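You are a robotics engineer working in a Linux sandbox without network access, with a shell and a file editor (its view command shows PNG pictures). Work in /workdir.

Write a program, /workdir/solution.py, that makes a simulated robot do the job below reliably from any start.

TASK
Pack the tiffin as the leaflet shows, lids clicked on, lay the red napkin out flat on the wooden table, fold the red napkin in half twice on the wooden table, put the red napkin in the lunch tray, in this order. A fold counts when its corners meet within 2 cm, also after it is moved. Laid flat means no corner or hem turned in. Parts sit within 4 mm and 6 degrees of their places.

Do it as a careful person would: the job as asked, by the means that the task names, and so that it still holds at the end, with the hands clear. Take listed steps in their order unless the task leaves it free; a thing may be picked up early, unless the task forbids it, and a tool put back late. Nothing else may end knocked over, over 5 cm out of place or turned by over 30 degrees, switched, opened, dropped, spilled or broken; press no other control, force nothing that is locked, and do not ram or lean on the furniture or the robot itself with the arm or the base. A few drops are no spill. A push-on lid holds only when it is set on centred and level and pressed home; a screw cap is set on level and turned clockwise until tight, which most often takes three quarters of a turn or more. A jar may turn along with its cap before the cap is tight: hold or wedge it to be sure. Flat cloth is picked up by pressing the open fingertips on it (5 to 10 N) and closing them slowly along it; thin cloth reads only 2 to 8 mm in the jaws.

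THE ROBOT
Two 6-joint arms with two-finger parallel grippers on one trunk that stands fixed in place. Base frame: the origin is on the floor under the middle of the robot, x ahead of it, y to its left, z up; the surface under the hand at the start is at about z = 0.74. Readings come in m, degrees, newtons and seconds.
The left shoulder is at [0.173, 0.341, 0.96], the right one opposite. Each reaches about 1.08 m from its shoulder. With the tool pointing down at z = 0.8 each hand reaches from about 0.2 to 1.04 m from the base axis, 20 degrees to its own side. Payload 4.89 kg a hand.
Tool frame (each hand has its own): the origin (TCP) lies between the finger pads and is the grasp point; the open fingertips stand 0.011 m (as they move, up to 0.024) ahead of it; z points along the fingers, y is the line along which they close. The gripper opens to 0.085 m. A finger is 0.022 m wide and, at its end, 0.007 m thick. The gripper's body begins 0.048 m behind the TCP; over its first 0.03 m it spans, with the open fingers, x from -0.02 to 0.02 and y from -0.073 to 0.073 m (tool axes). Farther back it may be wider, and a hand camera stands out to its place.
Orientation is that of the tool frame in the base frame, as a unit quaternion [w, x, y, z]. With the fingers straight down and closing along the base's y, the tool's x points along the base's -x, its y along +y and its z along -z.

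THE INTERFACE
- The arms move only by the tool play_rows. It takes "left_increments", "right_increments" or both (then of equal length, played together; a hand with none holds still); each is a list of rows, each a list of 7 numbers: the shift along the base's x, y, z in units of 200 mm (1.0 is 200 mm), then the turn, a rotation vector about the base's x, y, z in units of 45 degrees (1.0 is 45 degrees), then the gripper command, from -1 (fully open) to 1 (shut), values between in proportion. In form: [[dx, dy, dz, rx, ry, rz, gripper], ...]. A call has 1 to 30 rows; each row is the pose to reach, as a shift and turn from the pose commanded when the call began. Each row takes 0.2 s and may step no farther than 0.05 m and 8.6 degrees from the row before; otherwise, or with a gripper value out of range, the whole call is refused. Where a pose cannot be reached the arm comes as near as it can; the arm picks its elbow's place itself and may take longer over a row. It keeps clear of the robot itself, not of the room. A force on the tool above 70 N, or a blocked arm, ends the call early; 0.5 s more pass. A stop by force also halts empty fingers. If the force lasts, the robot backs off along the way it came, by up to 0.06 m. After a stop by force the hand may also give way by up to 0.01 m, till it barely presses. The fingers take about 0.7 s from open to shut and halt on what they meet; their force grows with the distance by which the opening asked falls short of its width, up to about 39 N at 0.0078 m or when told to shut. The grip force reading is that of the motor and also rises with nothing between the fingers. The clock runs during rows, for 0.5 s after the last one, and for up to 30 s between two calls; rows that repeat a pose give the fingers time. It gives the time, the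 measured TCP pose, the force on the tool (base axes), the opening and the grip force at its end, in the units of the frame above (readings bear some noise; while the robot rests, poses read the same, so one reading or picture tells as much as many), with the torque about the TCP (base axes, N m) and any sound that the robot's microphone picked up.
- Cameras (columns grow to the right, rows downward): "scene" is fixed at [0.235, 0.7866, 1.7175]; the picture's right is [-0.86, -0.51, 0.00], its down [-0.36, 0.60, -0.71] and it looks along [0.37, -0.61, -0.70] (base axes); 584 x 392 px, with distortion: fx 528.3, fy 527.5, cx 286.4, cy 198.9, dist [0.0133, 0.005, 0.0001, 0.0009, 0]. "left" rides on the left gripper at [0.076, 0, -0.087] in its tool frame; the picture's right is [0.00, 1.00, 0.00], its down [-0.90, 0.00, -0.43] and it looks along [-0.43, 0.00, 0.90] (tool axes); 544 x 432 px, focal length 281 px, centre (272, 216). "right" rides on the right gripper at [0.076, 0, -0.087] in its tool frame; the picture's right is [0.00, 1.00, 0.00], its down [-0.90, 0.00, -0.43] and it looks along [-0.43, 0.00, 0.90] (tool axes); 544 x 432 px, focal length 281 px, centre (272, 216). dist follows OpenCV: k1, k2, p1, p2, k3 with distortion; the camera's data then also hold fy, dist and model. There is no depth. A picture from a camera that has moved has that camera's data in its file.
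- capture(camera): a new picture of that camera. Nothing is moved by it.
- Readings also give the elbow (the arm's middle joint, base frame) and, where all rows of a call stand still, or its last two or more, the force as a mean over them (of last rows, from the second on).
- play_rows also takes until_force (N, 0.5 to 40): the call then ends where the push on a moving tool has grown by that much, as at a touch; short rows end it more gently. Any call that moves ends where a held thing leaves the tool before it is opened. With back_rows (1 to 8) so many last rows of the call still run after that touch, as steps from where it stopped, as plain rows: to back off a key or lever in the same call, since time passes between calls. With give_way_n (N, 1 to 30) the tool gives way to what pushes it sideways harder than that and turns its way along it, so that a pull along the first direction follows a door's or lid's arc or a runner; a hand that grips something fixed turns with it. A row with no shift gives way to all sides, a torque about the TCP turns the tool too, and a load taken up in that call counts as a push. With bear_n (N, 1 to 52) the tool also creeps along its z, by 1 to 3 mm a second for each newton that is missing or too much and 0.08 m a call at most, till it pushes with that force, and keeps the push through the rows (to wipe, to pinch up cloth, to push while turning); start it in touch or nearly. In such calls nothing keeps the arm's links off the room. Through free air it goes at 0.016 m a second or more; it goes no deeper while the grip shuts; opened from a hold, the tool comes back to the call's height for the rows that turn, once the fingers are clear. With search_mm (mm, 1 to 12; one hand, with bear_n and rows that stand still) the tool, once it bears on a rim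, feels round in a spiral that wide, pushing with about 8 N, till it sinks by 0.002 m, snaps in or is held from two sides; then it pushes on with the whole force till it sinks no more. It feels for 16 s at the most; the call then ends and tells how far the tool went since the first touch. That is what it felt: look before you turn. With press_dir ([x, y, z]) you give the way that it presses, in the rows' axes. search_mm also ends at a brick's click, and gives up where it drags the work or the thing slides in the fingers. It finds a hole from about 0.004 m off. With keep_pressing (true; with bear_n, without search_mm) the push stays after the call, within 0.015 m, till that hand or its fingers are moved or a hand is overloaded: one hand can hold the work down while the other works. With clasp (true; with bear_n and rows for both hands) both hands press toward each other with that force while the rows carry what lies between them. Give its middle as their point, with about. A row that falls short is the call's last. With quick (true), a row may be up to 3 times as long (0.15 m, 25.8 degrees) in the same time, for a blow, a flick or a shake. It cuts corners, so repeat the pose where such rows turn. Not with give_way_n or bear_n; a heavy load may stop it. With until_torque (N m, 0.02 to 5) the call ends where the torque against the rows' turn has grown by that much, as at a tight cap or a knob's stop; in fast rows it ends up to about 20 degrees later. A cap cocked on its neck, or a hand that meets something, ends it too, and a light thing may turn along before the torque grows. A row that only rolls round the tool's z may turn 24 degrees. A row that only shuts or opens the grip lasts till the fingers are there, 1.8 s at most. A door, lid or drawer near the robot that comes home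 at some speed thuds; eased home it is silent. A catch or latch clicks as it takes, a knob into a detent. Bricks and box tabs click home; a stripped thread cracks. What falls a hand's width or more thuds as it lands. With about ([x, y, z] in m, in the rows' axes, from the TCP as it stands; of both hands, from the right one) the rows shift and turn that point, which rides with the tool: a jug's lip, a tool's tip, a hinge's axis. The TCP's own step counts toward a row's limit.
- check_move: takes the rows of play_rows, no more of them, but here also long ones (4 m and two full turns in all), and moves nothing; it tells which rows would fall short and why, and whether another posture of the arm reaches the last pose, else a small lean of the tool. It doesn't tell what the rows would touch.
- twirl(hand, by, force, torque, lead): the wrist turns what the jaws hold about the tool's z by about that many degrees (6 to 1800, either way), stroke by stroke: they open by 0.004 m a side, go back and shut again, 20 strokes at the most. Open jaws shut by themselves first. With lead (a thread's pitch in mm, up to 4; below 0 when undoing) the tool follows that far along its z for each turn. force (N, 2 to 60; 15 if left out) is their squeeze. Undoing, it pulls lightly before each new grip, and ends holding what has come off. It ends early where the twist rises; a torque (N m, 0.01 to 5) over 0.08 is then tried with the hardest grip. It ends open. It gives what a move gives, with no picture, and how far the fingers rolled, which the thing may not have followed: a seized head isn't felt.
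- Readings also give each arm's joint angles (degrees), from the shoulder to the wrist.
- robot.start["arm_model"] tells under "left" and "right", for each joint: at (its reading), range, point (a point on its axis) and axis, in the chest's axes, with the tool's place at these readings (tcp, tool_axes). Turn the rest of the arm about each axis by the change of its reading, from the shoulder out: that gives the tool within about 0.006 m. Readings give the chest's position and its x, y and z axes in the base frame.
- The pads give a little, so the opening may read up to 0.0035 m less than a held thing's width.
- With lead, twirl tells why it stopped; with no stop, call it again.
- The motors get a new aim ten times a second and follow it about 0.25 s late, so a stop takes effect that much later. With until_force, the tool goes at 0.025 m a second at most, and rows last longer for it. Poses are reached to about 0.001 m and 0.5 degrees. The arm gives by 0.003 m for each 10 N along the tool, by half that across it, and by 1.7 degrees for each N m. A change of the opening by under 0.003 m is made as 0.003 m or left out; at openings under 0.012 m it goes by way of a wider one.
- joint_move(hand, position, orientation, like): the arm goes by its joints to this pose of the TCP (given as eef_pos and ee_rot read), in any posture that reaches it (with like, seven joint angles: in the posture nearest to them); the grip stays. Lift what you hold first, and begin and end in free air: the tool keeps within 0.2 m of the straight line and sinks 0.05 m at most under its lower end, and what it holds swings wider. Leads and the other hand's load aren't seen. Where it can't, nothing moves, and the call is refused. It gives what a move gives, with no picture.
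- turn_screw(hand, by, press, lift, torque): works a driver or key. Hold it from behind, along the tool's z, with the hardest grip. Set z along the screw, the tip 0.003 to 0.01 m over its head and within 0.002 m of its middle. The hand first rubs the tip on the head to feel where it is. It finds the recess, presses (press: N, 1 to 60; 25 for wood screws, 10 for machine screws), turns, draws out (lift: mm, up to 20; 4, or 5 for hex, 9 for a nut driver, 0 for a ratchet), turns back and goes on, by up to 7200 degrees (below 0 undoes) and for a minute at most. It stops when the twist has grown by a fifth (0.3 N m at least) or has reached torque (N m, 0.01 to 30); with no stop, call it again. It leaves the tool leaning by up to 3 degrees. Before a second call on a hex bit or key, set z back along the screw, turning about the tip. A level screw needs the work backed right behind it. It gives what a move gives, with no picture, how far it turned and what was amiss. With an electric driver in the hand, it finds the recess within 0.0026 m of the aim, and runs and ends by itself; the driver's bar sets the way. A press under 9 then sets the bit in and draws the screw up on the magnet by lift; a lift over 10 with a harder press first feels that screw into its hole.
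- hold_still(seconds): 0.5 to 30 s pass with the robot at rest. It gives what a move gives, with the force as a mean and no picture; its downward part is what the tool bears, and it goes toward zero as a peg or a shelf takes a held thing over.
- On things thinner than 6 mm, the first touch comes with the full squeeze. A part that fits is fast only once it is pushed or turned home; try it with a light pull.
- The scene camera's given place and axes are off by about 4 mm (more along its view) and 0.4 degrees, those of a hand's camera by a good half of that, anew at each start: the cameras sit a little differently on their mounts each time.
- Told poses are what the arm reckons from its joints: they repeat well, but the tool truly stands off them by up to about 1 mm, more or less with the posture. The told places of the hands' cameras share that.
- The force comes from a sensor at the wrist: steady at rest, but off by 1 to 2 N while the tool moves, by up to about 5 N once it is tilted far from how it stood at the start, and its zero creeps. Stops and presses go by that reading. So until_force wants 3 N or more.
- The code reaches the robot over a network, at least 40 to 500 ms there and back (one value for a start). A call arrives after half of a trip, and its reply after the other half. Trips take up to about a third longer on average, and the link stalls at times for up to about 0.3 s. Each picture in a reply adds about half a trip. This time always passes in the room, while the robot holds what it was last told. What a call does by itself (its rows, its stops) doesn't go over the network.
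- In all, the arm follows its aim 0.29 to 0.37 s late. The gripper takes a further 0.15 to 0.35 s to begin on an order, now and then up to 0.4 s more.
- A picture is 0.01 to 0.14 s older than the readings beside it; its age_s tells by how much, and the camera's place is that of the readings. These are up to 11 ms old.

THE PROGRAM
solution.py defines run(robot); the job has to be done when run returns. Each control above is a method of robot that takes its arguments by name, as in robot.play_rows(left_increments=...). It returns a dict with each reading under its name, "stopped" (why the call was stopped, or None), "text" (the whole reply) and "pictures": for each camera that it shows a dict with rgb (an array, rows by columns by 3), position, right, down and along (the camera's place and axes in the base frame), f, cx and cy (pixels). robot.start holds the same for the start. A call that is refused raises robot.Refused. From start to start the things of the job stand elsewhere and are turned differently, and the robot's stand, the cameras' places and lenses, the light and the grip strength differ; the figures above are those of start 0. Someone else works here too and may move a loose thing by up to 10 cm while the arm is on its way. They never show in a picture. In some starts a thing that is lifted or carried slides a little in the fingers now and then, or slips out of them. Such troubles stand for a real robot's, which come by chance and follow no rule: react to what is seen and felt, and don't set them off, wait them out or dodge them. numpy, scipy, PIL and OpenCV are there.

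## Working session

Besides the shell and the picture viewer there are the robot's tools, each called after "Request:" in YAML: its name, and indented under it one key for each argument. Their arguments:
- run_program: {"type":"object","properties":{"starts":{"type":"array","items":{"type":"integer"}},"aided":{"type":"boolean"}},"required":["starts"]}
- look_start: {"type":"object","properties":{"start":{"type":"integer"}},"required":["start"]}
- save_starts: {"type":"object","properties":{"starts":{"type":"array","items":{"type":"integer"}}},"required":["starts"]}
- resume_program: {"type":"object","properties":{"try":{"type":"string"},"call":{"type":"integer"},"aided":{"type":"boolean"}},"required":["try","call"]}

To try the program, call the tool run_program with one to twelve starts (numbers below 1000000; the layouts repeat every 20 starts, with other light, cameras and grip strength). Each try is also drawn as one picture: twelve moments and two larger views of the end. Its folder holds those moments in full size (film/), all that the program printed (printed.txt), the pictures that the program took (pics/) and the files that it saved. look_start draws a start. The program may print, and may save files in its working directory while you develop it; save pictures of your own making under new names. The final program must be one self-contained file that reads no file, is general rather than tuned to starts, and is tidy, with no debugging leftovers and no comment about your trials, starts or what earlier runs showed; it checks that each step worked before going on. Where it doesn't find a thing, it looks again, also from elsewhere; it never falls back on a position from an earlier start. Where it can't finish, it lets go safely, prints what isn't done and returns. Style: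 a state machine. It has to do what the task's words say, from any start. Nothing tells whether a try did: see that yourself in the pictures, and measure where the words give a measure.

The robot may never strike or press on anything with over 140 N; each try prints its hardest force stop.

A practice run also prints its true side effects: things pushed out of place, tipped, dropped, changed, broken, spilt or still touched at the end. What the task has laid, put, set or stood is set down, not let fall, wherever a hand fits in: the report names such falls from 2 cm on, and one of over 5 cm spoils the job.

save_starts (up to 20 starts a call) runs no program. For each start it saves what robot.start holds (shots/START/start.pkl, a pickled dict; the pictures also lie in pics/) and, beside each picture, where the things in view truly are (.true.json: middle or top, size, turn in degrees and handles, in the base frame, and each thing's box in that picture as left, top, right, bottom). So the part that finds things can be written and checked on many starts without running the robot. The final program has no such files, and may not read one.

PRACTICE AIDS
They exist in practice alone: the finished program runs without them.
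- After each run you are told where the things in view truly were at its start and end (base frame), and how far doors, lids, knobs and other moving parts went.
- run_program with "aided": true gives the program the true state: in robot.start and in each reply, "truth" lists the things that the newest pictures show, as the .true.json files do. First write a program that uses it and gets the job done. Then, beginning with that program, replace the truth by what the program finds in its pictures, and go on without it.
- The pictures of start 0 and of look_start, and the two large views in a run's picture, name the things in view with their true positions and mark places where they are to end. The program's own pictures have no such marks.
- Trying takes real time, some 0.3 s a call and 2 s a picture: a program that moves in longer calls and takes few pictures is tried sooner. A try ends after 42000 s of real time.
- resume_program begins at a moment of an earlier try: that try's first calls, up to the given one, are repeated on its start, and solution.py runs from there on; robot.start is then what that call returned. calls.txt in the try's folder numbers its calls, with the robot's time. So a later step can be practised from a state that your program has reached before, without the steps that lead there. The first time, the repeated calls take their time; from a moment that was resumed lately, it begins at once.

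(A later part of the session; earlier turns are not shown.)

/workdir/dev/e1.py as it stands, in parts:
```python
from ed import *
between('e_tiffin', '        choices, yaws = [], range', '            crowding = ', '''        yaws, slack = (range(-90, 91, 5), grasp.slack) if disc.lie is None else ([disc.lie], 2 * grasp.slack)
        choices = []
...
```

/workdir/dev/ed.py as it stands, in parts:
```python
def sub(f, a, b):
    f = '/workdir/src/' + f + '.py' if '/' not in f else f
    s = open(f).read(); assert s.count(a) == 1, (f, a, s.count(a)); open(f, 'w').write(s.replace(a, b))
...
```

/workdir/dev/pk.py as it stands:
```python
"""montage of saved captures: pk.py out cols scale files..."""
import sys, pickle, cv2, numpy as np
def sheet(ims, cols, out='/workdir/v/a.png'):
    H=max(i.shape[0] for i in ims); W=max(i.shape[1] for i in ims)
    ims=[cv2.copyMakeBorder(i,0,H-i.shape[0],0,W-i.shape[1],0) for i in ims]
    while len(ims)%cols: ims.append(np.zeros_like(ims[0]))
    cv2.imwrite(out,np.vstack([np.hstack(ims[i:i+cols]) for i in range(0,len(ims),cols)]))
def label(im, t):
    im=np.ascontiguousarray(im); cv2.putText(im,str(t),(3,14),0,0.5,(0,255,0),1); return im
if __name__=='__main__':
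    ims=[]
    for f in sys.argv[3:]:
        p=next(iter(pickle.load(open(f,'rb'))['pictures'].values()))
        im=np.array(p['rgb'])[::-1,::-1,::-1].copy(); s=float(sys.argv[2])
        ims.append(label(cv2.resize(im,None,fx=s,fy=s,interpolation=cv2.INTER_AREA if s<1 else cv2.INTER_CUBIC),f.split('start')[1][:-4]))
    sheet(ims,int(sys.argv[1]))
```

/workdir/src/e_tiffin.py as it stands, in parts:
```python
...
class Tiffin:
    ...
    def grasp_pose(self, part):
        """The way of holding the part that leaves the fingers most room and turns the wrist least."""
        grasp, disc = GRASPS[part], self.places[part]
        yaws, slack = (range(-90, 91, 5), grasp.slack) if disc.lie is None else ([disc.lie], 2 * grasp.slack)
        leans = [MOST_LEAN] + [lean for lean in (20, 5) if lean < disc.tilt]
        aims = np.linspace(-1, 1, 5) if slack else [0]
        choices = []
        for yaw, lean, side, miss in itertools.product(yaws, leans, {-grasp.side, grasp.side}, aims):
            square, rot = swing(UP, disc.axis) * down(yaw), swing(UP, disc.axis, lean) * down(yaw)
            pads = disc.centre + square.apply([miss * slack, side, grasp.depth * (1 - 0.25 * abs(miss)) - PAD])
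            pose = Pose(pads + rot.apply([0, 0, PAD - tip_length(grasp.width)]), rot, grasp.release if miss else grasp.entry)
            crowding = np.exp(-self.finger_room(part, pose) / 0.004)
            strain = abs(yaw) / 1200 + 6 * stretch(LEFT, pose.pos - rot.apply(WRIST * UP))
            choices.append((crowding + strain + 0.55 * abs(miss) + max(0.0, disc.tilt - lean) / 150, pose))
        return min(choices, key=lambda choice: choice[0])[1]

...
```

```bash
cd /workdir && cat src/c_rims.py; cat dev/r239.py dev/fall.py dev/build.sh dev/f.sh dev/pics.py
```

```text
# ---------------------------------------------------------------- finding the tiffin's parts

@dataclass
class Disc:
    """Where a round part is: the middle of its rim and the way its axis points."""
    centre: np.ndarray
    axis: np.ndarray
    fallen: int = 0     # the quarter turns by which it has fallen over; centre and axis then tell where to grip it
    lie: float = None   # the heading along which it lies on its side

    @property
    def tilt(self):
        return slant(self.axis)

    def spokes(self, count):
        angles = np.linspace(0, 2 * np.pi, count, endpoint=False)
        return swing(UP, self.axis).apply(np.column_stack([np.cos(angles), np.sin(angles), 0 * angles]))

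    def numbers(self):
        return np.r_[self.centre, self.axis[:2] / self.axis[2]]

    @staticmethod
    def of(numbers):
        return Disc(np.array(numbers[:3]), unit([numbers[3], numbers[4], 1.0]))


def bright_line(channel):
    return lambda inside, on, outside: channel(on) - (channel(inside) + channel(outside)) / 2


def bright_face(channel):
    return lambda inside, on, outside: channel(inside) - channel(outside)


def any_border(inside, on, outside):
    return np.abs(inside - outside).max(-1)


@dataclass(frozen=True)
class Circle:
    """A round edge of a part."""
    radius: float
    edge: Callable      # how much the colours inside, on and outside it look like this edge
    width: float = 0.0  # how far to each side those colours are taken, at the least


@dataclass(frozen=True)
class Part:
    name: str
    radius: float       # of its rim
    height: float       # of that rim over the part's foot
    circles: tuple      # the edges that are traced
    cue: Callable       # what the rim looks like from afar
    suits: Callable     # whether the colours at fractions of the radius are this part's
    lean: float         # the greatest tilt that is looked for at first
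    tint: Callable = None   # whether a colour is one that only this part has


STEEL_RIM = (Circle(0.0518, any_border), Circle(0.0494, any_border))
TIN = Part('bottom tin', 0.0507, 0.046, STEEL_RIM, bright_line(white),
           lambda band: band(orange, 0, 0.8, 75) < 32 and band(navy, 0, 0.5, 95) < 30, 12)
TUB = Part('mayo tub', 0.0205, 0.028, (Circle(0.02045, bright_line(yellow), 0.0022),), bright_line(yellow),
           lambda band: band(lemon, 0.95, 1.05) > 15 and band(lemon, 0, 0.6) > -15, 30)
OVERTURNED_TUB = replace(TUB, circles=(Circle(0.021, any_border),))
TUB_LID = Part('tub lid', 0.0255, 0.012, (Circle(0.0256, bright_face(white)),), bright_face(white),
               lambda band: band(white, 0, 0.85, 5) > max(100, 0.6 * band(grey, 0, 0.85, 80))
               and band(lemon, 0, 0.9, 70) < 15, 30)
RING = Part('cooling ring', 0.047, 0.019, (Circle(0.0469, bright_face(cyan), 0.0015),), bright_face(cyan),
            lambda band: band(cyan, 0.7, 0.95, 75) > 40, 18, lambda rgb: cyan(rgb) > 0.25 * blue(rgb))
SUNK_RING = Part('cooling ring', 0.046, 0.019, (Circle(0.0453, bright_face(blue)),), bright_face(blue),
                 lambda band: band(cyan, 0.7, 0.95, 75) > 20, 6)
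CUTLET_TIN = Part('cutlet tin', 0.0507, 0.050, STEEL_RIM, bright_line(white),
                  lambda band: band(orange, 0, 0.8, 75) > 32, 12, lambda rgb: fried(rgb) > 2)
LID = Part('tiffin lid', 0.052, 0.0085, (Circle(0.052, any_border),), any_border,
           lambda band: band(navy, 0, 0.5, 90) > 30, 12, lambda rgb: navy(rgb) > 25)
EDGE_CONTRAST = 6.0


def pixel_size(view, point):
    return length(view.origin - point) / view.picture['f']


def colours_suit(view, part, disc):
    def band(channel, inner, outer, percentile=50):
        radii = part.radius * np.sqrt(np.linspace(inner ** 2, outer ** 2, 6))
        values = channel(view.colours(disc.centre + radii[:, None, None] * disc.spokes(24)))
        return np.nanpercentile(values, percentile) if np.isfinite(values).any() else np.nan
    return bool(part.suits(band))


def looks_hollow(views, part, disc):
    """Whether the part shows the inner edge of a wall, as it does with its open side up."""
    points = disc.centre + part.radius * np.linspace(0.7, 0.95, 8)[:, None, None] * disc.spokes(24)
    colours = np.hstack([view.colours(points) for view in views])
    return np.nanmedian(np.abs(colours[2:] - colours[:-2]).max((0, 2))) > 20


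def lying_tub(view, around, reach):
    """Where to grip a tub that shows as a yellow oblong near a point, with the oblong's proportion; else None."""
    grid = plan_grid(at(around, BOARD + TUB.radius), reach, 0.001)
    corners = patch_corners(grid, deep_yellow(view.colours(grid)))
    if corners is None:
        return None
    along, across = sorted([corners[1] - corners[0], corners[2] - corners[1]], key=length)
    if length(along) < 0.02 or not 0.036 < length(across) < 0.062:
        return None
    centre = view.origin + (at(corners.mean(0), grid[0, 0, 2]) - view.origin) * 0.043 / length(across)
    print('  oblong', round(length(along) * 1000, 1), round(length(across) * 1000, 1), centre * 1000, heading(along), _truth.get('mini mayo tub'))  #DBG
    grip = Disc(at(centre, max(centre[2] + 0.006, TABLE + TUB.height)), UP, 1, (heading(along) + 90) % 180 - 90)
    return grip, length(along) / length(across)


def likely_places(view, part, around, reach, most=4):
    """Spots within reach of a point that have rim-like edges all round them, the best first."""
    step = 0.002
    grid = plan_grid(around, reach + part.radius + 0.01, step)
    slack = cv2.getStructuringElement(cv2.MORPH_ELLIPSE, (3, 3))
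    plan, width = view.colours(grid), max(0.0022, 1.8 * pixel_size(view, around))

    def shifted(image, offset):
        matrix = np.float32([[1, 0, -offset[1] / step], [0, 1, -offset[0] / step]])
        return cv2.warpAffine(image, matrix, grid.shape[:2], borderMode=cv2.BORDER_REPLICATE)

    votes = 0
    for spoke in Disc(around, UP).spokes(32):
        strength = part.cue(shifted(plan, -width * spoke), plan, shifted(plan, width * spoke))
        vote = np.nan_to_num(np.clip(strength / (3 * EDGE_CONTRAST), 0, 1), nan=0.25).astype(np.float32)
        votes = votes + shifted(cv2.dilate(vote, slack), part.radius * spoke) / 32
    votes = cv2.GaussianBlur(votes, (0, 0), 0.7) * (np.linalg.norm(grid - around, axis=-1) <= reach)
    peaks = (votes == ndimage.maximum_filter(votes, 11)) & (votes > 0.3)
    places = (Disc(place, UP) for place in grid[peaks][np.argsort(-votes[peaks])])
    return [place for place in places if colours_suit(view, part, place)][:most]


def outline(view, circle, disc, count):
    """Points on an edge, and steps of one pixel across it."""
    spokes = disc.spokes(count)
    points = disc.centre + circle.radius * spokes
    pixels_per_mm = np.linalg.norm(view.pixels(points + 0.001 * spokes) - view.pixels(points), axis=-1)
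    return points, 0.001 * spokes / pixels_per_mm[:, None]


def edge_strength(view, circle, points, across):
    across = across * np.maximum(1.3, circle.width / np.linalg.norm(across, axis=-1, keepdims=True))
    return circle.edge(view.colours(points - across), view.colours(points), view.colours(points + across))


def around_pose(guess, slack, step, lean, heights=(0.0,)):
    """Shifts and tilts of a guess."""
    centres = np.vstack([plan_grid(guess.centre + z * UP, slack, step).reshape(-1, 3) for z in heights])
    return centres, [guess.axis] + [turn(toward(way), tilt).apply(guess.axis) for tilt in np.arange(6, lean + 1, 6)
                                    for way in np.arange(0, 360, 60 if tilt < 10 else 30)]


def likely_poses(views, part, centres, axes):
    """For each axis the middle that puts the part's outline best on edges; the best of these first."""
    scored, middle = [], centres.mean(0)
    for axis in axes:
        strengths = []
        for view, circle in itertools.product(views, part.circles):
            points, across = outline(view, circle, Disc(middle, axis), 32)
            strengths.append(edge_strength(view, circle, (centres - middle)[:, None] + points, across))
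        votes = np.tanh(np.nan_to_num(np.hstack(strengths), nan=EDGE_CONTRAST) / (3 * EDGE_CONTRAST))
        scores = votes.mean(-1) - 0.05 * length(axis - axes[0])
        scored.append((scores.max(), Disc(centres[scores.argmax()], axis)))
    return [disc for _, disc in sorted(scored, key=lambda entry: -entry[0])]


def trace(view, part, disc):
    """The edges next to the part's outline: their pixels and radii, and at how many points they were sought."""
    offsets = np.linspace(-3, 3, 41)
    pixels, radii, sought = [], [], 0
    for circle in part.circles:
        points, across = outline(view, circle, disc, 60)
        probes = points[:, None] + offsets[:, None] * across[:, None]
        strength = edge_strength(view, circle, probes, across[:, None])
        seen = np.isfinite(strength).all(-1)
        strength = ndimage.gaussian_filter1d(np.nan_to_num(strength), 3, mode='nearest')
        peaks = (strength == ndimage.maximum_filter1d(strength, 9)) & (strength > EDGE_CONTRAST) & (np.abs(offsets) < 2.6)
        good = seen & peaks.any(-1)
        pixels.append(view.pixels(probes[good, np.where(peaks, np.abs(offsets), np.inf)[good].argmin(-1)]))
        radii += [circle.radius] * good.sum()
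        sought += max(seen.sum(), 0.55 * len(seen))
    return np.vstack(pixels), np.array(radii), sought


def misses(view, disc, traced):
    """By how many pixels the traced edges miss the outline of a part in this pose."""
    pixels, radii, _ = traced
    spokes = view.on_plane(pixels, disc.centre, disc.axis) - disc.centre
    lengths = np.linalg.norm(spokes, axis=-1)
    on_outline = view.pixels(disc.centre + spokes * (radii / lengths)[:, None])
    return np.sign(lengths - radii) * np.linalg.norm(pixels - on_outline, axis=-1)


def agreement(views, part, disc):
    """The share of the part's outline that lies on edges, in the view where that is least."""
    traces = [(view, trace(view, part, disc)) for view in views]
    return float(min(np.sum(np.abs(misses(view, disc, traced)) < 0.9) / traced[2] for view, traced in traces))


def softened(errors):
    """Errors in pixels, weighed so that stray edges count for little."""
    return errors / np.sqrt(0.2 + 0.3 * errors ** 2)


def fit_pose(views, part, disc, prior=None, spread=(1, 1, 0.01, 1, 1)):
    """Fits the part's outline in all views. Gives its pose and how well the views agree with it."""
    expected = (prior or disc).numbers()
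    for _ in range(3):
        traces = [(view, trace(view, part, disc)) for view in views]

        def errors(numbers):
            found = [softened(misses(view, Disc.of(numbers), traced)) for view, traced in traces]
            return np.concatenate(found + [(numbers - expected) / spread])

        disc = Disc.of(least_squares(errors, disc.numbers(), x_scale=[1, 1, 1, 30, 30], max_nfev=10).x)
    return disc, agreement(views, part, disc)


def best_fit(views, part, tries, spread, prior=None):
    """Fits from the likeliest of the middles and axes to try, and keeps the fit that agrees best."""
    fits = [fit_pose(views, part, disc, prior, spread) for disc in likely_poses(views, part, *tries)[:4]]
    return next(fit for fit in fits if fit[1] > max(share for _, share in fits) - 0.05)


def spot(view, part, around, reach):
    """The part's pose as one picture shows it within reach of a point, and how well it fits; or None and zero."""
    best, best_share = None, 0.0
    for place in likely_places(view, part, around, reach):
        tries = around_pose(place, 0.005, max(0.001, pixel_size(view, around) * 0.8), part.lean)
        disc, share = best_fit([view], part, tries, (1, 1, 0.003, 0.1, 0.1))
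        if share > max(best_share, 0.55) and disc.tilt < part.lean + 10 and colours_suit(view, part, disc):
            best, best_share = disc, share
    return best, best_share


def close_fit(views, part, guess):
    """The part's pose near a guess, and how well it fits. It is level unless a tilt fits the views clearly better."""
    centres, axes = around_pose(guess, 0.003, 0.001, 12, np.arange(-0.008, 0.009, 0.002))
    tilted = best_fit(views, part, (centres, axes), (1, 1, 0.01, 1, 1))
    level = best_fit(views, part, (centres, [UP]), (1, 1, 0.01, 0.005, 0.005))
    gain = np.mean([agreement([view], part, tilted[0]) - agreement([view], part, level[0]) for view in views])
    return tilted if gain > 0.09 else level


def read(image, pixels):
    return ndimage.map_coordinates(image, np.moveaxis(pixels, -1, 0)[::-1], order=1)


def edge_field(view):
    """For each pixel, the way in which an edge runs there, as a complex number of twice its angle."""
    slope_down, slope_right = np.nan_to_num(np.gradient(view.balanced, axis=(0, 1)))
    squares = ((slope_down - 1j * slope_right) ** 2).sum(-1)
    return squares / (np.abs(squares) + EDGE_CONTRAST ** 2)


def edge_support(view, field, part, middles, axes):
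    """For each of many poses, how well the edges run along what can be seen of the part's rim and foot."""
    level, angles = np.cross(axes, UP), np.linspace(0, 2 * np.pi, 20, endpoint=False)[:, None, None]
    spokes = (np.cos(angles) * level + np.sin(angles) * np.cross(axes, level)) / np.linalg.norm(level, axis=-1)[:, None]
    to_camera, support = view.origin - middles.mean(0), 0
    for face in (axes, -axes):
        pixels = view.pixels(middles + part.height / 2 * face + part.radius * spokes)
        runs = (np.roll(pixels, 1, 0) - np.roll(pixels, -1, 0)) @ [1, 1j]
        in_sight = np.maximum(spokes @ to_camera, face @ to_camera) > 0
        support += (in_sight * read(field, pixels) * np.exp(-2j * np.angle(runs))).real.mean(0)
    return support


def any_pose(views, part, around):
    """The pose of a part at any tilt and how well it fits, from pictures taken all round; or None and zero."""
    tints = [ndimage.gaussian_filter(np.float32(part.tint(view.balanced)), 8) for view in views]
    points = np.array([plan_grid(at(around, BOARD + z), 0.25, 0.008) for z in np.arange(0.01, 0.12, 0.008)])
    votes = np.array([read(tint, view.pixels(points)) for view, tint in zip(views, tints)])
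    tinted = largest_patch(votes.sum(0) > max(0.5, 0.7 * votes.sum(0).max()))
    if not tinted.any():
        return None, 0.0
    random = np.random.default_rng(0)
    middles, axes = random.normal(points[tinted].mean(0), 0.015, (20000, 3)), random.normal(size=(20000, 3))
    for blur, kept in ((6, 500), (4, 200), (3, 100), (2, 50), (1.5, 20), (1, 1)):
        axes /= np.linalg.norm(axes, axis=-1, keepdims=True)
        support = sum(edge_support(view, ndimage.gaussian_filter(edge_field(view), blur), part, middles, axes) for view in views)
        best = np.argsort(-support)[:kept].repeat(4000 // kept)
        middle, axis = middles[best[0]], axes[best[0]]
        middles, axes = random.normal(middles[best], 0.0007 * blur), random.normal(axes[best], 0.02 * blur)
    axis *= np.sign(axis @ (votes[:, tinted].mean(1) @ [unit(view.origin - middle) for view in views]))
    return Disc(middle + part.height / 2 * axis, axis), support.max() / len(views)


def fit_mount(views, part, discs):
    """How the camera sits on the hand, from pictures of one part on the board taken from several sides."""
    spread = np.array([0.003] * 3 + [0.003] * 3)
    numbers = np.r_[np.zeros(6), np.mean([disc.numbers() for disc in discs], 0)]
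    for _ in range(3):
        traces = [(view, trace(view, part, disc)) for view, disc in zip(views, discs)]

        def errors(trial):
            for view in views:
                view.remount(trial[:6])
            found = [softened(misses(view, Disc.of(trial[6:]), traced)) / 2 for view, traced in traces]
            return np.concatenate(found + [trial[:6] / spread, [(trial[8] - BOARD - part.height) / 0.0005]])

        if not numbers[:6].any():
            # Where the views disagree about the part's middle gives a first guess at the camera's shift.
            rows = np.vstack([np.hstack([-view.axes, np.eye(3)[:, :2]]) for view in views])
            seen = np.concatenate([disc.centre - (BOARD + part.height) * UP for disc in discs])
            numbers[[0, 1, 2, 6, 7]], numbers[8] = np.linalg.lstsq(rows, seen, rcond=None)[0], BOARD + part.height
        numbers = least_squares(errors, numbers, x_scale=[1] * 9 + [30, 30]).x
        errors(numbers)
        discs = [Disc.of(numbers[6:])] * len(views)
    return numbers[:6], discs[0]


def setup(i):
    K.update(peek2=1, limit=dict(FIND_TRAY=0, LOOK_ROUND=4))
def begin(job, robot):
    counted(robot); setup(0); t = job.tiffin
    job.rig.cameras[LEFT].mount = np.array([0.00044, -0.0014, 0.00151, -0.00012, 0.00018, 8e-05])
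    t.places = {TIN: Disc(np.array([0.576, 0.169, 0.794]), UP), CUTLET_TIN: Disc(np.array([0.714, 0.169, 0.798]), UP), LID: Disc(np.array([0.714, 0.299, 0.7565]), UP)}
    t.packed = [TUB, TUB_LID, RING]; t.places.update({p: Disc(t.seat(p), UP) for p in t.packed})
    t.board = np.array([[0.426, 0.113], [0.786, 0.113], [0.786, 0.353], [0.426, 0.353]])
    return State.LOOK_ROUND

import random
RND = random.SystemRandom()
_drops = collections.Counter()
_carry = Tiffin.carry
class Halt(Exception): pass
def true_now(self, part):
    _truth.pop(_N[part.name][0], None); self.rig.look(LEFT); _tr(self.rig.robot.capture(camera='scene')); return _truth.get(_N[part.name][0])
def carry(self, point, rot=None):
    part, rig = self.held, self.rig
    if rot is None and _drops[part] < K['drops'].get(part.name, 0) and length((point - self.seat(TIN))[:2]) < 0.004:
        _drops[part] += 1
        way = toward(heading(self.in_hand().centre - point) + RND.uniform(-50, 50))
        d = RND.uniform(0.04, 0.05 + 0.9 * part.radius)
        if K.get('lie'):
            # stand it on its side at a free spot, facing any way
            spot_ = self.free_spot(part); yaw = RND.choice([y for y in range(-155, 156, 5) if min(self.clearance(part, spot_ + k * toward(y)) for k in (0.08, 0.15, 0.22)) > 0.085] or [110]); _carry(self, spot_)
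            rig.move({LEFT: rig.aims[LEFT].shifted(0.05 * UP)})
            r = turn(toward(yaw - 90), -88) * down(yaw)
            rig.move({LEFT: self.carrying(at(spot_, 0.9), down(yaw))}); rig.move({LEFT: self.carrying(at(spot_, 0.9), r)}, within=0.05)
            rig.feel({LEFT: self.carrying(at(spot_, 0.79), r)}); print(' PEEK left at', self.in_hand().centre * 1000); rig.grip([LEFT], 0.03, rows=3)
            rig.play({LEFT: rig.here(LEFT).shifted(r.apply([0, 0, -0.06]))}, step=0.01)
        else: _carry(self, point + d * way)
        rig.grip([LEFT], GRASPS[part].entry, rows=2); rig.grip([LEFT], GRASPS[part].entry, rows=3)
        rig.play({LEFT: rig.here(LEFT).shifted(0.06 * UP)}, step=0.015)
        t = true_now(self, part)
        print(' DROP', part.name, f'd={d*1000:.0f}', t and ((np.array(t['centre']) - at(self.seat(TIN), BOARD)) * 1000).round(), t and t['tilt'], 'call', _calls[0])
        if K.get('corpus') and t and t['tilt'] > 15:
            self.held = None
            for yaw in (-150, -90, -30, 30, 90, 150):
                self.look_from(at(point - 0.12 * toward(yaw), 0.99), yaw)
            print(' CORPUS', part.name, _n[0] - 5)
            raise Halt
        if t and t['tilt'] > 15: _drops[part] = 99
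        self.held = None
        raise Trouble(f'the {part.name} slipped out of the fingers')
    _carry(self, point, rot)
Tiffin.carry = carry
_run = run
def run(robot):
    try: _run(robot)
    except Halt: pass
def setup(i):
    name = ['cutlet tin', 'cutlet tin', 'tiffin lid', 'cutlet tin'][i % 4]
    K.update(lie=i % 2, peek2=1)
    Job.PACKING_ORDER = (TUB, RING) if name == 'cooling ring' else (TUB, TUB_LID, RING, CUTLET_TIN, LID) if K['lie'] else (CUTLET_TIN, LID)
    K.update(limit=dict(FIND_TRAY=0, TURN_UPRIGHT=7, LOOK_ROUND=4), until=4 if K['lie'] else 1 + (name != 'cutlet tin'), drops={name: 4})
#!/bin/bash
# build.sh [run file]: development build;  build.sh final: clean build
cd /workdir
if [ "$1" = final ]; then cat src/*.py | grep -v '#DBG' > solution.py; else cat src/*.py dev/hook.py $1 > solution.py; fi
python3 -m py_compile solution.py && wc -l solution.py; date
#!/bin/bash
cd /workdir; for n in "$@"; do for d in $(ls -dv runs/${n}_*); do echo "== $d"; grep -E " DROP|PEEK left|  any |^[^ ]" $d/log.txt | grep -v "slipped out" | sed -E "s/gap 0.*//; s/While (putting a part in the tiffin|looking at a part)//; s/\(\[[^]]*\], //; s/any [a-z ]*\[[^]]*\]/any/; s/ +/ /g" | tr '\n' ';' | cut -c1-900; done; done
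"""pics.py rundir cols scale n..."""
import sys, glob, cv2
from pk import sheet, label
d='/workdir/runs/'+sys.argv[1]; s=float(sys.argv[3]); ims=[]
for n in sys.argv[4:]:
    f=glob.glob(f'{d}/pics/{int(n):03d}_*.png')[0]
    ims.append(label(cv2.resize(cv2.imread(f),None,fx=s,fy=s,interpolation=cv2.INTER_AREA),n))
sheet(ims,int(sys.argv[2]))
```

```bash
cd /workdir && ls runs/091_start239 runs/091_start239/film runs/091_start239/pics | head -80; cat dev/hook.py
```

```text
runs/091_start239:
calls.txt
cap_001.pkl
cap_002.pkl
cap_003.pkl
cap_004.pkl
cap_005.pkl
cap_006.pkl
cap_007.pkl
cap_008.pkl
cap_009.pkl
cap_010.pkl
cap_011.pkl
cap_012.pkl
cap_013.pkl
cap_014.pkl
cap_015.pkl
cap_016.pkl
cap_017.pkl
cap_018.pkl
cap_019.pkl
cap_020.pkl
cap_021.pkl
cap_022.pkl
cap_023.pkl
cap_024.pkl
film
film.png
log.txt
pics
printed.txt
solution.py

runs/091_start239/film:
00_0s.png
01_23s.png
02_42s.png
03_66s.png
04_86s.png
05_104s.png
06_126s.png
07_150s.png
08_179s.png
09_228s.png
10_270s.png
11_315s.png

runs/091_start239/pics:
144_left.json
144_left.png
146_left.json
146_left.png
148_left.json
148_left.png
150_left.json
150_left.png
153_left.json
153_left.png
155_left.json
155_left.png
162_left.json
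162_left.png
164_left.json
164_left.png
166_left.json
166_left.png
169_left.json
169_left.png
171_left.json
171_left.png
173_left.json
173_left.png
180_left.json
180_left.png
182_left.json
182_left.png
184_left.json
184_left.png
187_left.json
187_left.png


# ---- development hooks
import pickle, builtins
np.set_printoptions(precision=1, suppress=True, linewidth=200)
_log = open('log.txt', 'w'); _n = [0]; _truth = {}
def print(*a):
    builtins.print(*a, file=_log, flush=True)
    if str(a[0])[:1] != ' ': builtins.print(*a)
def _tr(r):
    t = r.get('truth') or []
    if isinstance(t, dict): t = t.get('things', t)
    _truth.update({x['name']: x for x in t})
def keep(rig, hand, reply):
    _n[0] += 1; _tr(reply); c = rig.cameras[hand]
    pickle.dump(dict(reply, mount=c.mount, wood_sum=c.wood_sum, state={k: v for k, v in rig.readings.items() if k not in ('pictures', 'arm_model')}), open(f'cap_{_n[0]:03d}.pkl', 'wb'))
    print(f'  pic {_n[0]} {hand}')
def played(rig, goals, options):
    l = rig.readings; _tr(l)
    for h in goals:
        print(f"      t={l['time_s']} {h[0]} p={l[h+'_eef_pos']} e={(rig.pos(h)-goals[h].pos)*1000} F={l[h+'_contact_force']} g={l[h+'_finger_gap']}/{l[h+'_finger_force']}", {k: v for k, v in options.items() if k != 'press_dir'} or '', l.get('heard', ''), (l['stopped'] or '')[10:85], 'REACH' if 'out of reach' in l['text'] else '')
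_N = {'bottom tin': ('bottom tiffin tin', .023), 'mayo tub': ('mini mayo tub', .014), 'tub lid': ('white tub lid', .0052), 'cooling ring': ('cooling ring', .0085), 'cutlet tin': ('cutlet tin', .025), 'tiffin lid': ('tiffin lid', -.009)}
def report(rig, tag, part, disc, share):
    n, h = _N[part.name]; t = _truth.get(n)
    print(f'  {tag} {part.name} {disc.centre*1000} tilt {disc.tilt:.1f} share {share:.2f}', f"ERR {(disc.centre-h*disc.axis-t['centre'])*1000} truetilt {t['tilt']}" if t else '')
K = {}
def _corners(n):
    t = _truth.get('red napkin')
    if not t or 'own_corners' not in t: return ''
    c = np.array(t['own_corners']); o = ((c - at(n.spot(0), TABLE)) * 1000).round().astype(int)
    d = np.linalg.norm(c[:, None] - c[None], axis=-1) * 1000
    return ' '.join(f'{x},{y},{z}' for x, y, z in o) + f" top {round(t['top_z']*1000-740)} open {t['lies_open']}" + (f' SPREAD {d.max():.0f}' if d.max() < 100 else f' PAIRS {d[0,3]:.0f} {d[1,2]:.0f}' if d[0, 3] < 80 else f' DIAG {d[0,2]-d[1,3]:.0f}')
def seen(n):
    s = n.sheet; o = ((s.corners - n.spot(0)) * 1000).round().astype(int)
    print(' SEEN', ' '.join(f'{x},{y}' for x, y, z in o), f'share {s.share:.3f} skew {s.skew*1000:.0f} sides', (s.sides * 1000).round(), 'dents', (s.dents * 1000).round(), '| TRUE', _corners(n), 'pic', _n[0], 'call', _calls[0])
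    im = np.nan_to_num(s.colours).clip(0, 255).astype(np.uint8)[:, :, ::-1].copy()
    px = lambda p: np.round((np.array(p) - s.grid[0, 0])[:, 1::-1] / PLAN_STEP).astype(np.int32)
    cv2.polylines(im, [px(s.outline)], True, (0, 160, 0)); cv2.polylines(im, [px(s.corners)], True, (255, 0, 0))
    for p in px(_truth.get('red napkin', {}).get('own_corners', np.zeros((0, 3)))): cv2.circle(im, tuple(map(int, p)), 2, (0, 0, 0), -1)
    cv2.imwrite(f'sheet_{_n[0]:03d}.png', im[::-1, ::-1])
def peek(n, tag, hands):
    if not K.get('peek'): return
    for h in hands: n.rig.look(h)
    if not hands: _tr(n.rig.robot.capture(camera='scene'))
    print(' PEEK', tag, _corners(n), 'gaps', n.rig.gap(LEFT), n.rig.gap(RIGHT), 'pic', _n[0], 'call', _calls[0])
_calls = [0]
def counted(robot):
    for name in ('play_rows', 'capture', 'check_move'):
        def wrap(f):
            def g(**k): _calls[0] += 1; return f(**k)
            return g
        setattr(robot, name, wrap(getattr(robot, name)))
def which(robot): return {0.2096: 9, 0.5448: 5, 0.2069: 206, 0.2097: 200, 0.2143: 201, 0.2506: 42, 0.1626: 209, -0.1028: 1, 0.09: 203, 0.1205: 51, 0.362: 210, 0.0341: 47, 0.3495: 211, 0.3895: 48, 0.3841: 202, 0.4197: 17, 0.2274: 208, 0.4218: 205, 0.4542: 18, 0.133: 207, 0.2441: 43, 0.1469: 204, 0.0981: 4, 0.0651: 46, 0.2115: 3, 0.3585: 64, 0.0306: 69, 0.2701: 39, 0.3058: 23, -0.1702: 33, -0.0284: 8, 0.5448: 5, 0.4197: 17, 0.1765: 35, 0.0581: 26, 0.1958: 27, 0.1079: 21, 0.2096: 9, 0.0339: 2, 0.135: 70, 0.4273: 90, 0.093: 11, 0.5177: 25, 0.2513: 13, 0.0393: 6, -0.0524: 14, 0.367: 19, 0.1769: 130, 0.0385: 65, 0.1119: 29, 0.2447: 30, -0.1339: 49, 0.3687: 24, -0.0639: 36, 0.3896: 41, 0.1422: 7, 0.235: 0, 0.1196: 150, 0.3465: 31, 0.3197: 44, 0.3795: 22, 0.1325: 20, 0.466: 110, 0.1327: 10, 0.4542: 18, 0.1878: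 15, 0.1576: 32, 0.3656: 45, 0.2177: 37, 0.3796: 12, 0.2148: 16, 0.1229: 50, 0.0981: 4, 0.1634: 38, 0.2137: 61, -0.1028: 1, 0.1874: 28, 0.4662: 34}.get(round(float(robot.start['pictures']['scene']['position'][0]), 4))
def begin(job, robot):
    counted(robot); _tr(robot.start); setup(which(robot) if 'scene' in robot.start.get('pictures', {}) else None)
    job.tiffin.sides.rotate(-K.get('sides', 0)); print(' K', K.get('note', ''))
    if K.get('seed'):
        job.tiffin.places[TUB] = Disc(np.array([0.55, 0.3, BOARD + 0.028]), UP); job.failures[TUB] = 1
    if not K.get('napkin_only'): return State.SURVEY
    job.survey(); job.calibrate()
    while not job.tiffin.stand_tin(): pass
    job.tiffin.packed = [LID]
    return State.FIND_TRAY
def stop_here(job, state, visits):
    print(' STATE', state.name, len(job.tiffin.packed), job.rig.readings['time_s'], 'call', _calls[0])
    if state is State.FIND_TRAY: print(' MOUNT', job.rig.cameras[LEFT].mount.round(5).tolist())
    if len(job.tiffin.packed) >= K.get('until', 99): print('REACHED'); return True
    if visits > K.get('limit', {}).get(state.name, 99): print('STOPPED', state.name); return True
def peek2(t, tag, part):
    if not K.get('peek2'): return
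    t.rig.look(LEFT); x = _truth.get(_N[part.name][0])
    print(' PEEK', tag, x and (x['centre'], x['tilt']), 'gap', t.rig.gap(LEFT), 'pic', _n[0], 'call', _calls[0], t.rig.readings['left_joint angles'])
```

```bash
cd /workdir/dev && python3 pics.py 091_start239 3 0.8 144 146 148 150 153 155
```

```text
(no output)
```

View /workdir/v/a.png

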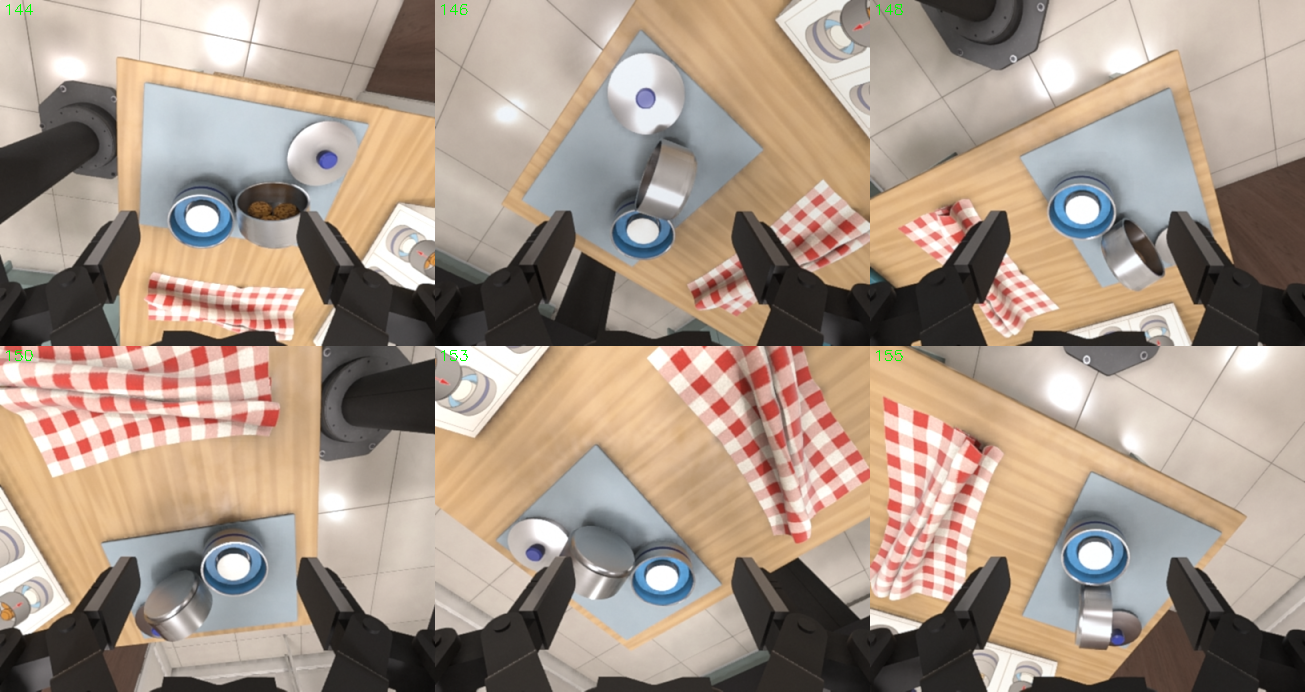

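View /workdir/runs/091_start239/film/09_228s.png

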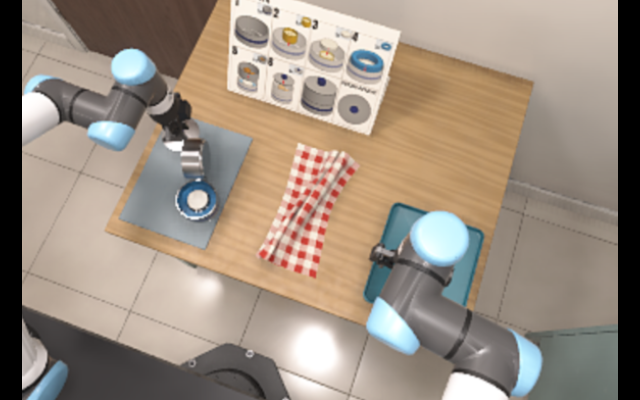

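```bash
cd /workdir/dev && cat ed.py && python3 - <<'E'
from ed import *
sub('e_tiffin', "if lean < disc.tilt]", "if 0 < disc.tilt - lean < 50]")
E
cd /workdir && grep -n "leans = " src/e_tiffin.py && dev/build.sh dev/r239.py
```

```text
def sub(f, a, b):
    f = '/workdir/src/' + f + '.py' if '/' not in f else f
    s = open(f).read(); assert s.count(a) == 1, (f, a, s.count(a)); open(f, 'w').write(s.replace(a, b))
def between(f, a, b, new):
    f = '/workdir/src/' + f + '.py' if '/' not in f else f
    s = open(f).read(); i = s.index(a); j = s.index(b, i); open(f, 'w').write(s[:i] + new + s[j:])
257:        leans = [MOST_LEAN] + [lean for lean in (20, 5) if 0 < disc.tilt - lean < 50]
1996 solution.py
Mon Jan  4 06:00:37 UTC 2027
```

Request:
resume_program:
  try: "087_start239"
  call: 114
  aided: true

```text
start 239: the program ran to its end; ended at 534 s after 127 calls; force stops 0; side effects: none; picture: runs/092_start239/film.png
truly, at the start (base frame, m): bottom tiffin tin middle [0.576, 0.169, 0.771], turned -90.0 degrees; mini mayo tub middle [0.449, 0.321, 0.762], turned 167.0 degrees; cooling ring middle [0.581, 0.301, 0.758], turned -90.0 degrees; cutlet tin middle [0.714, 0.169, 0.773], turned -90.0 degrees; white tub lid middle [0.444, 0.11, 0.752], turned -18.0 degrees; tiffin lid middle [0.714, 0.299, 0.765], turned -90.0 degrees; red napkin middle [0.634, -0.093, 0.754], its own corners [[0.801, -0.009, 0.741], [0.794, -0.189, 0.744], [0.469, -0.178, 0.741], [0.473, -0.013, 0.742]], 40% lying open; wooden table top [0.792, -0.095, 0.74], turned -90.0 degrees; lunch tray top [0.591, -0.423, 0.744], turned -90.0 degrees; lunch tray middle [0.591, -0.423, 0.749], turned -90.0 degrees; tiffin board middle [0.606, 0.233, 0.744],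 turned -90.0 degrees
truly, at the end (base frame, m): bottom tiffin tin middle [0.551, 0.169, 0.771], turned -92.0 degrees; cutlet tin middle [0.55, 0.17, 0.812], turned -102.0 degrees; tiffin lid middle [0.55, 0.17, 0.847], turned -90.0 degrees; red napkin middle [0.634, -0.093, 0.754], its own corners [[0.801, -0.009, 0.741], [0.794, -0.189, 0.744], [0.469, -0.178, 0.741], [0.473, -0.013, 0.742]], 40% lying open; wooden table top [0.792, -0.095, 0.74], turned -90.0 degrees; lunch tray top [0.591, -0.423, 0.744], turned -90.0 degrees; tiffin board middle [0.606, 0.233, 0.744], turned -90.0 degrees; lunch tray middle [0.591, -0.423, 0.749], turned -90.0 degrees
While looking at a part: the cutlet tin is not to be seen
SEARCHED cutlet tin [-0.6  1.1 -1.7]
STOPPED FIND_TRAY
```

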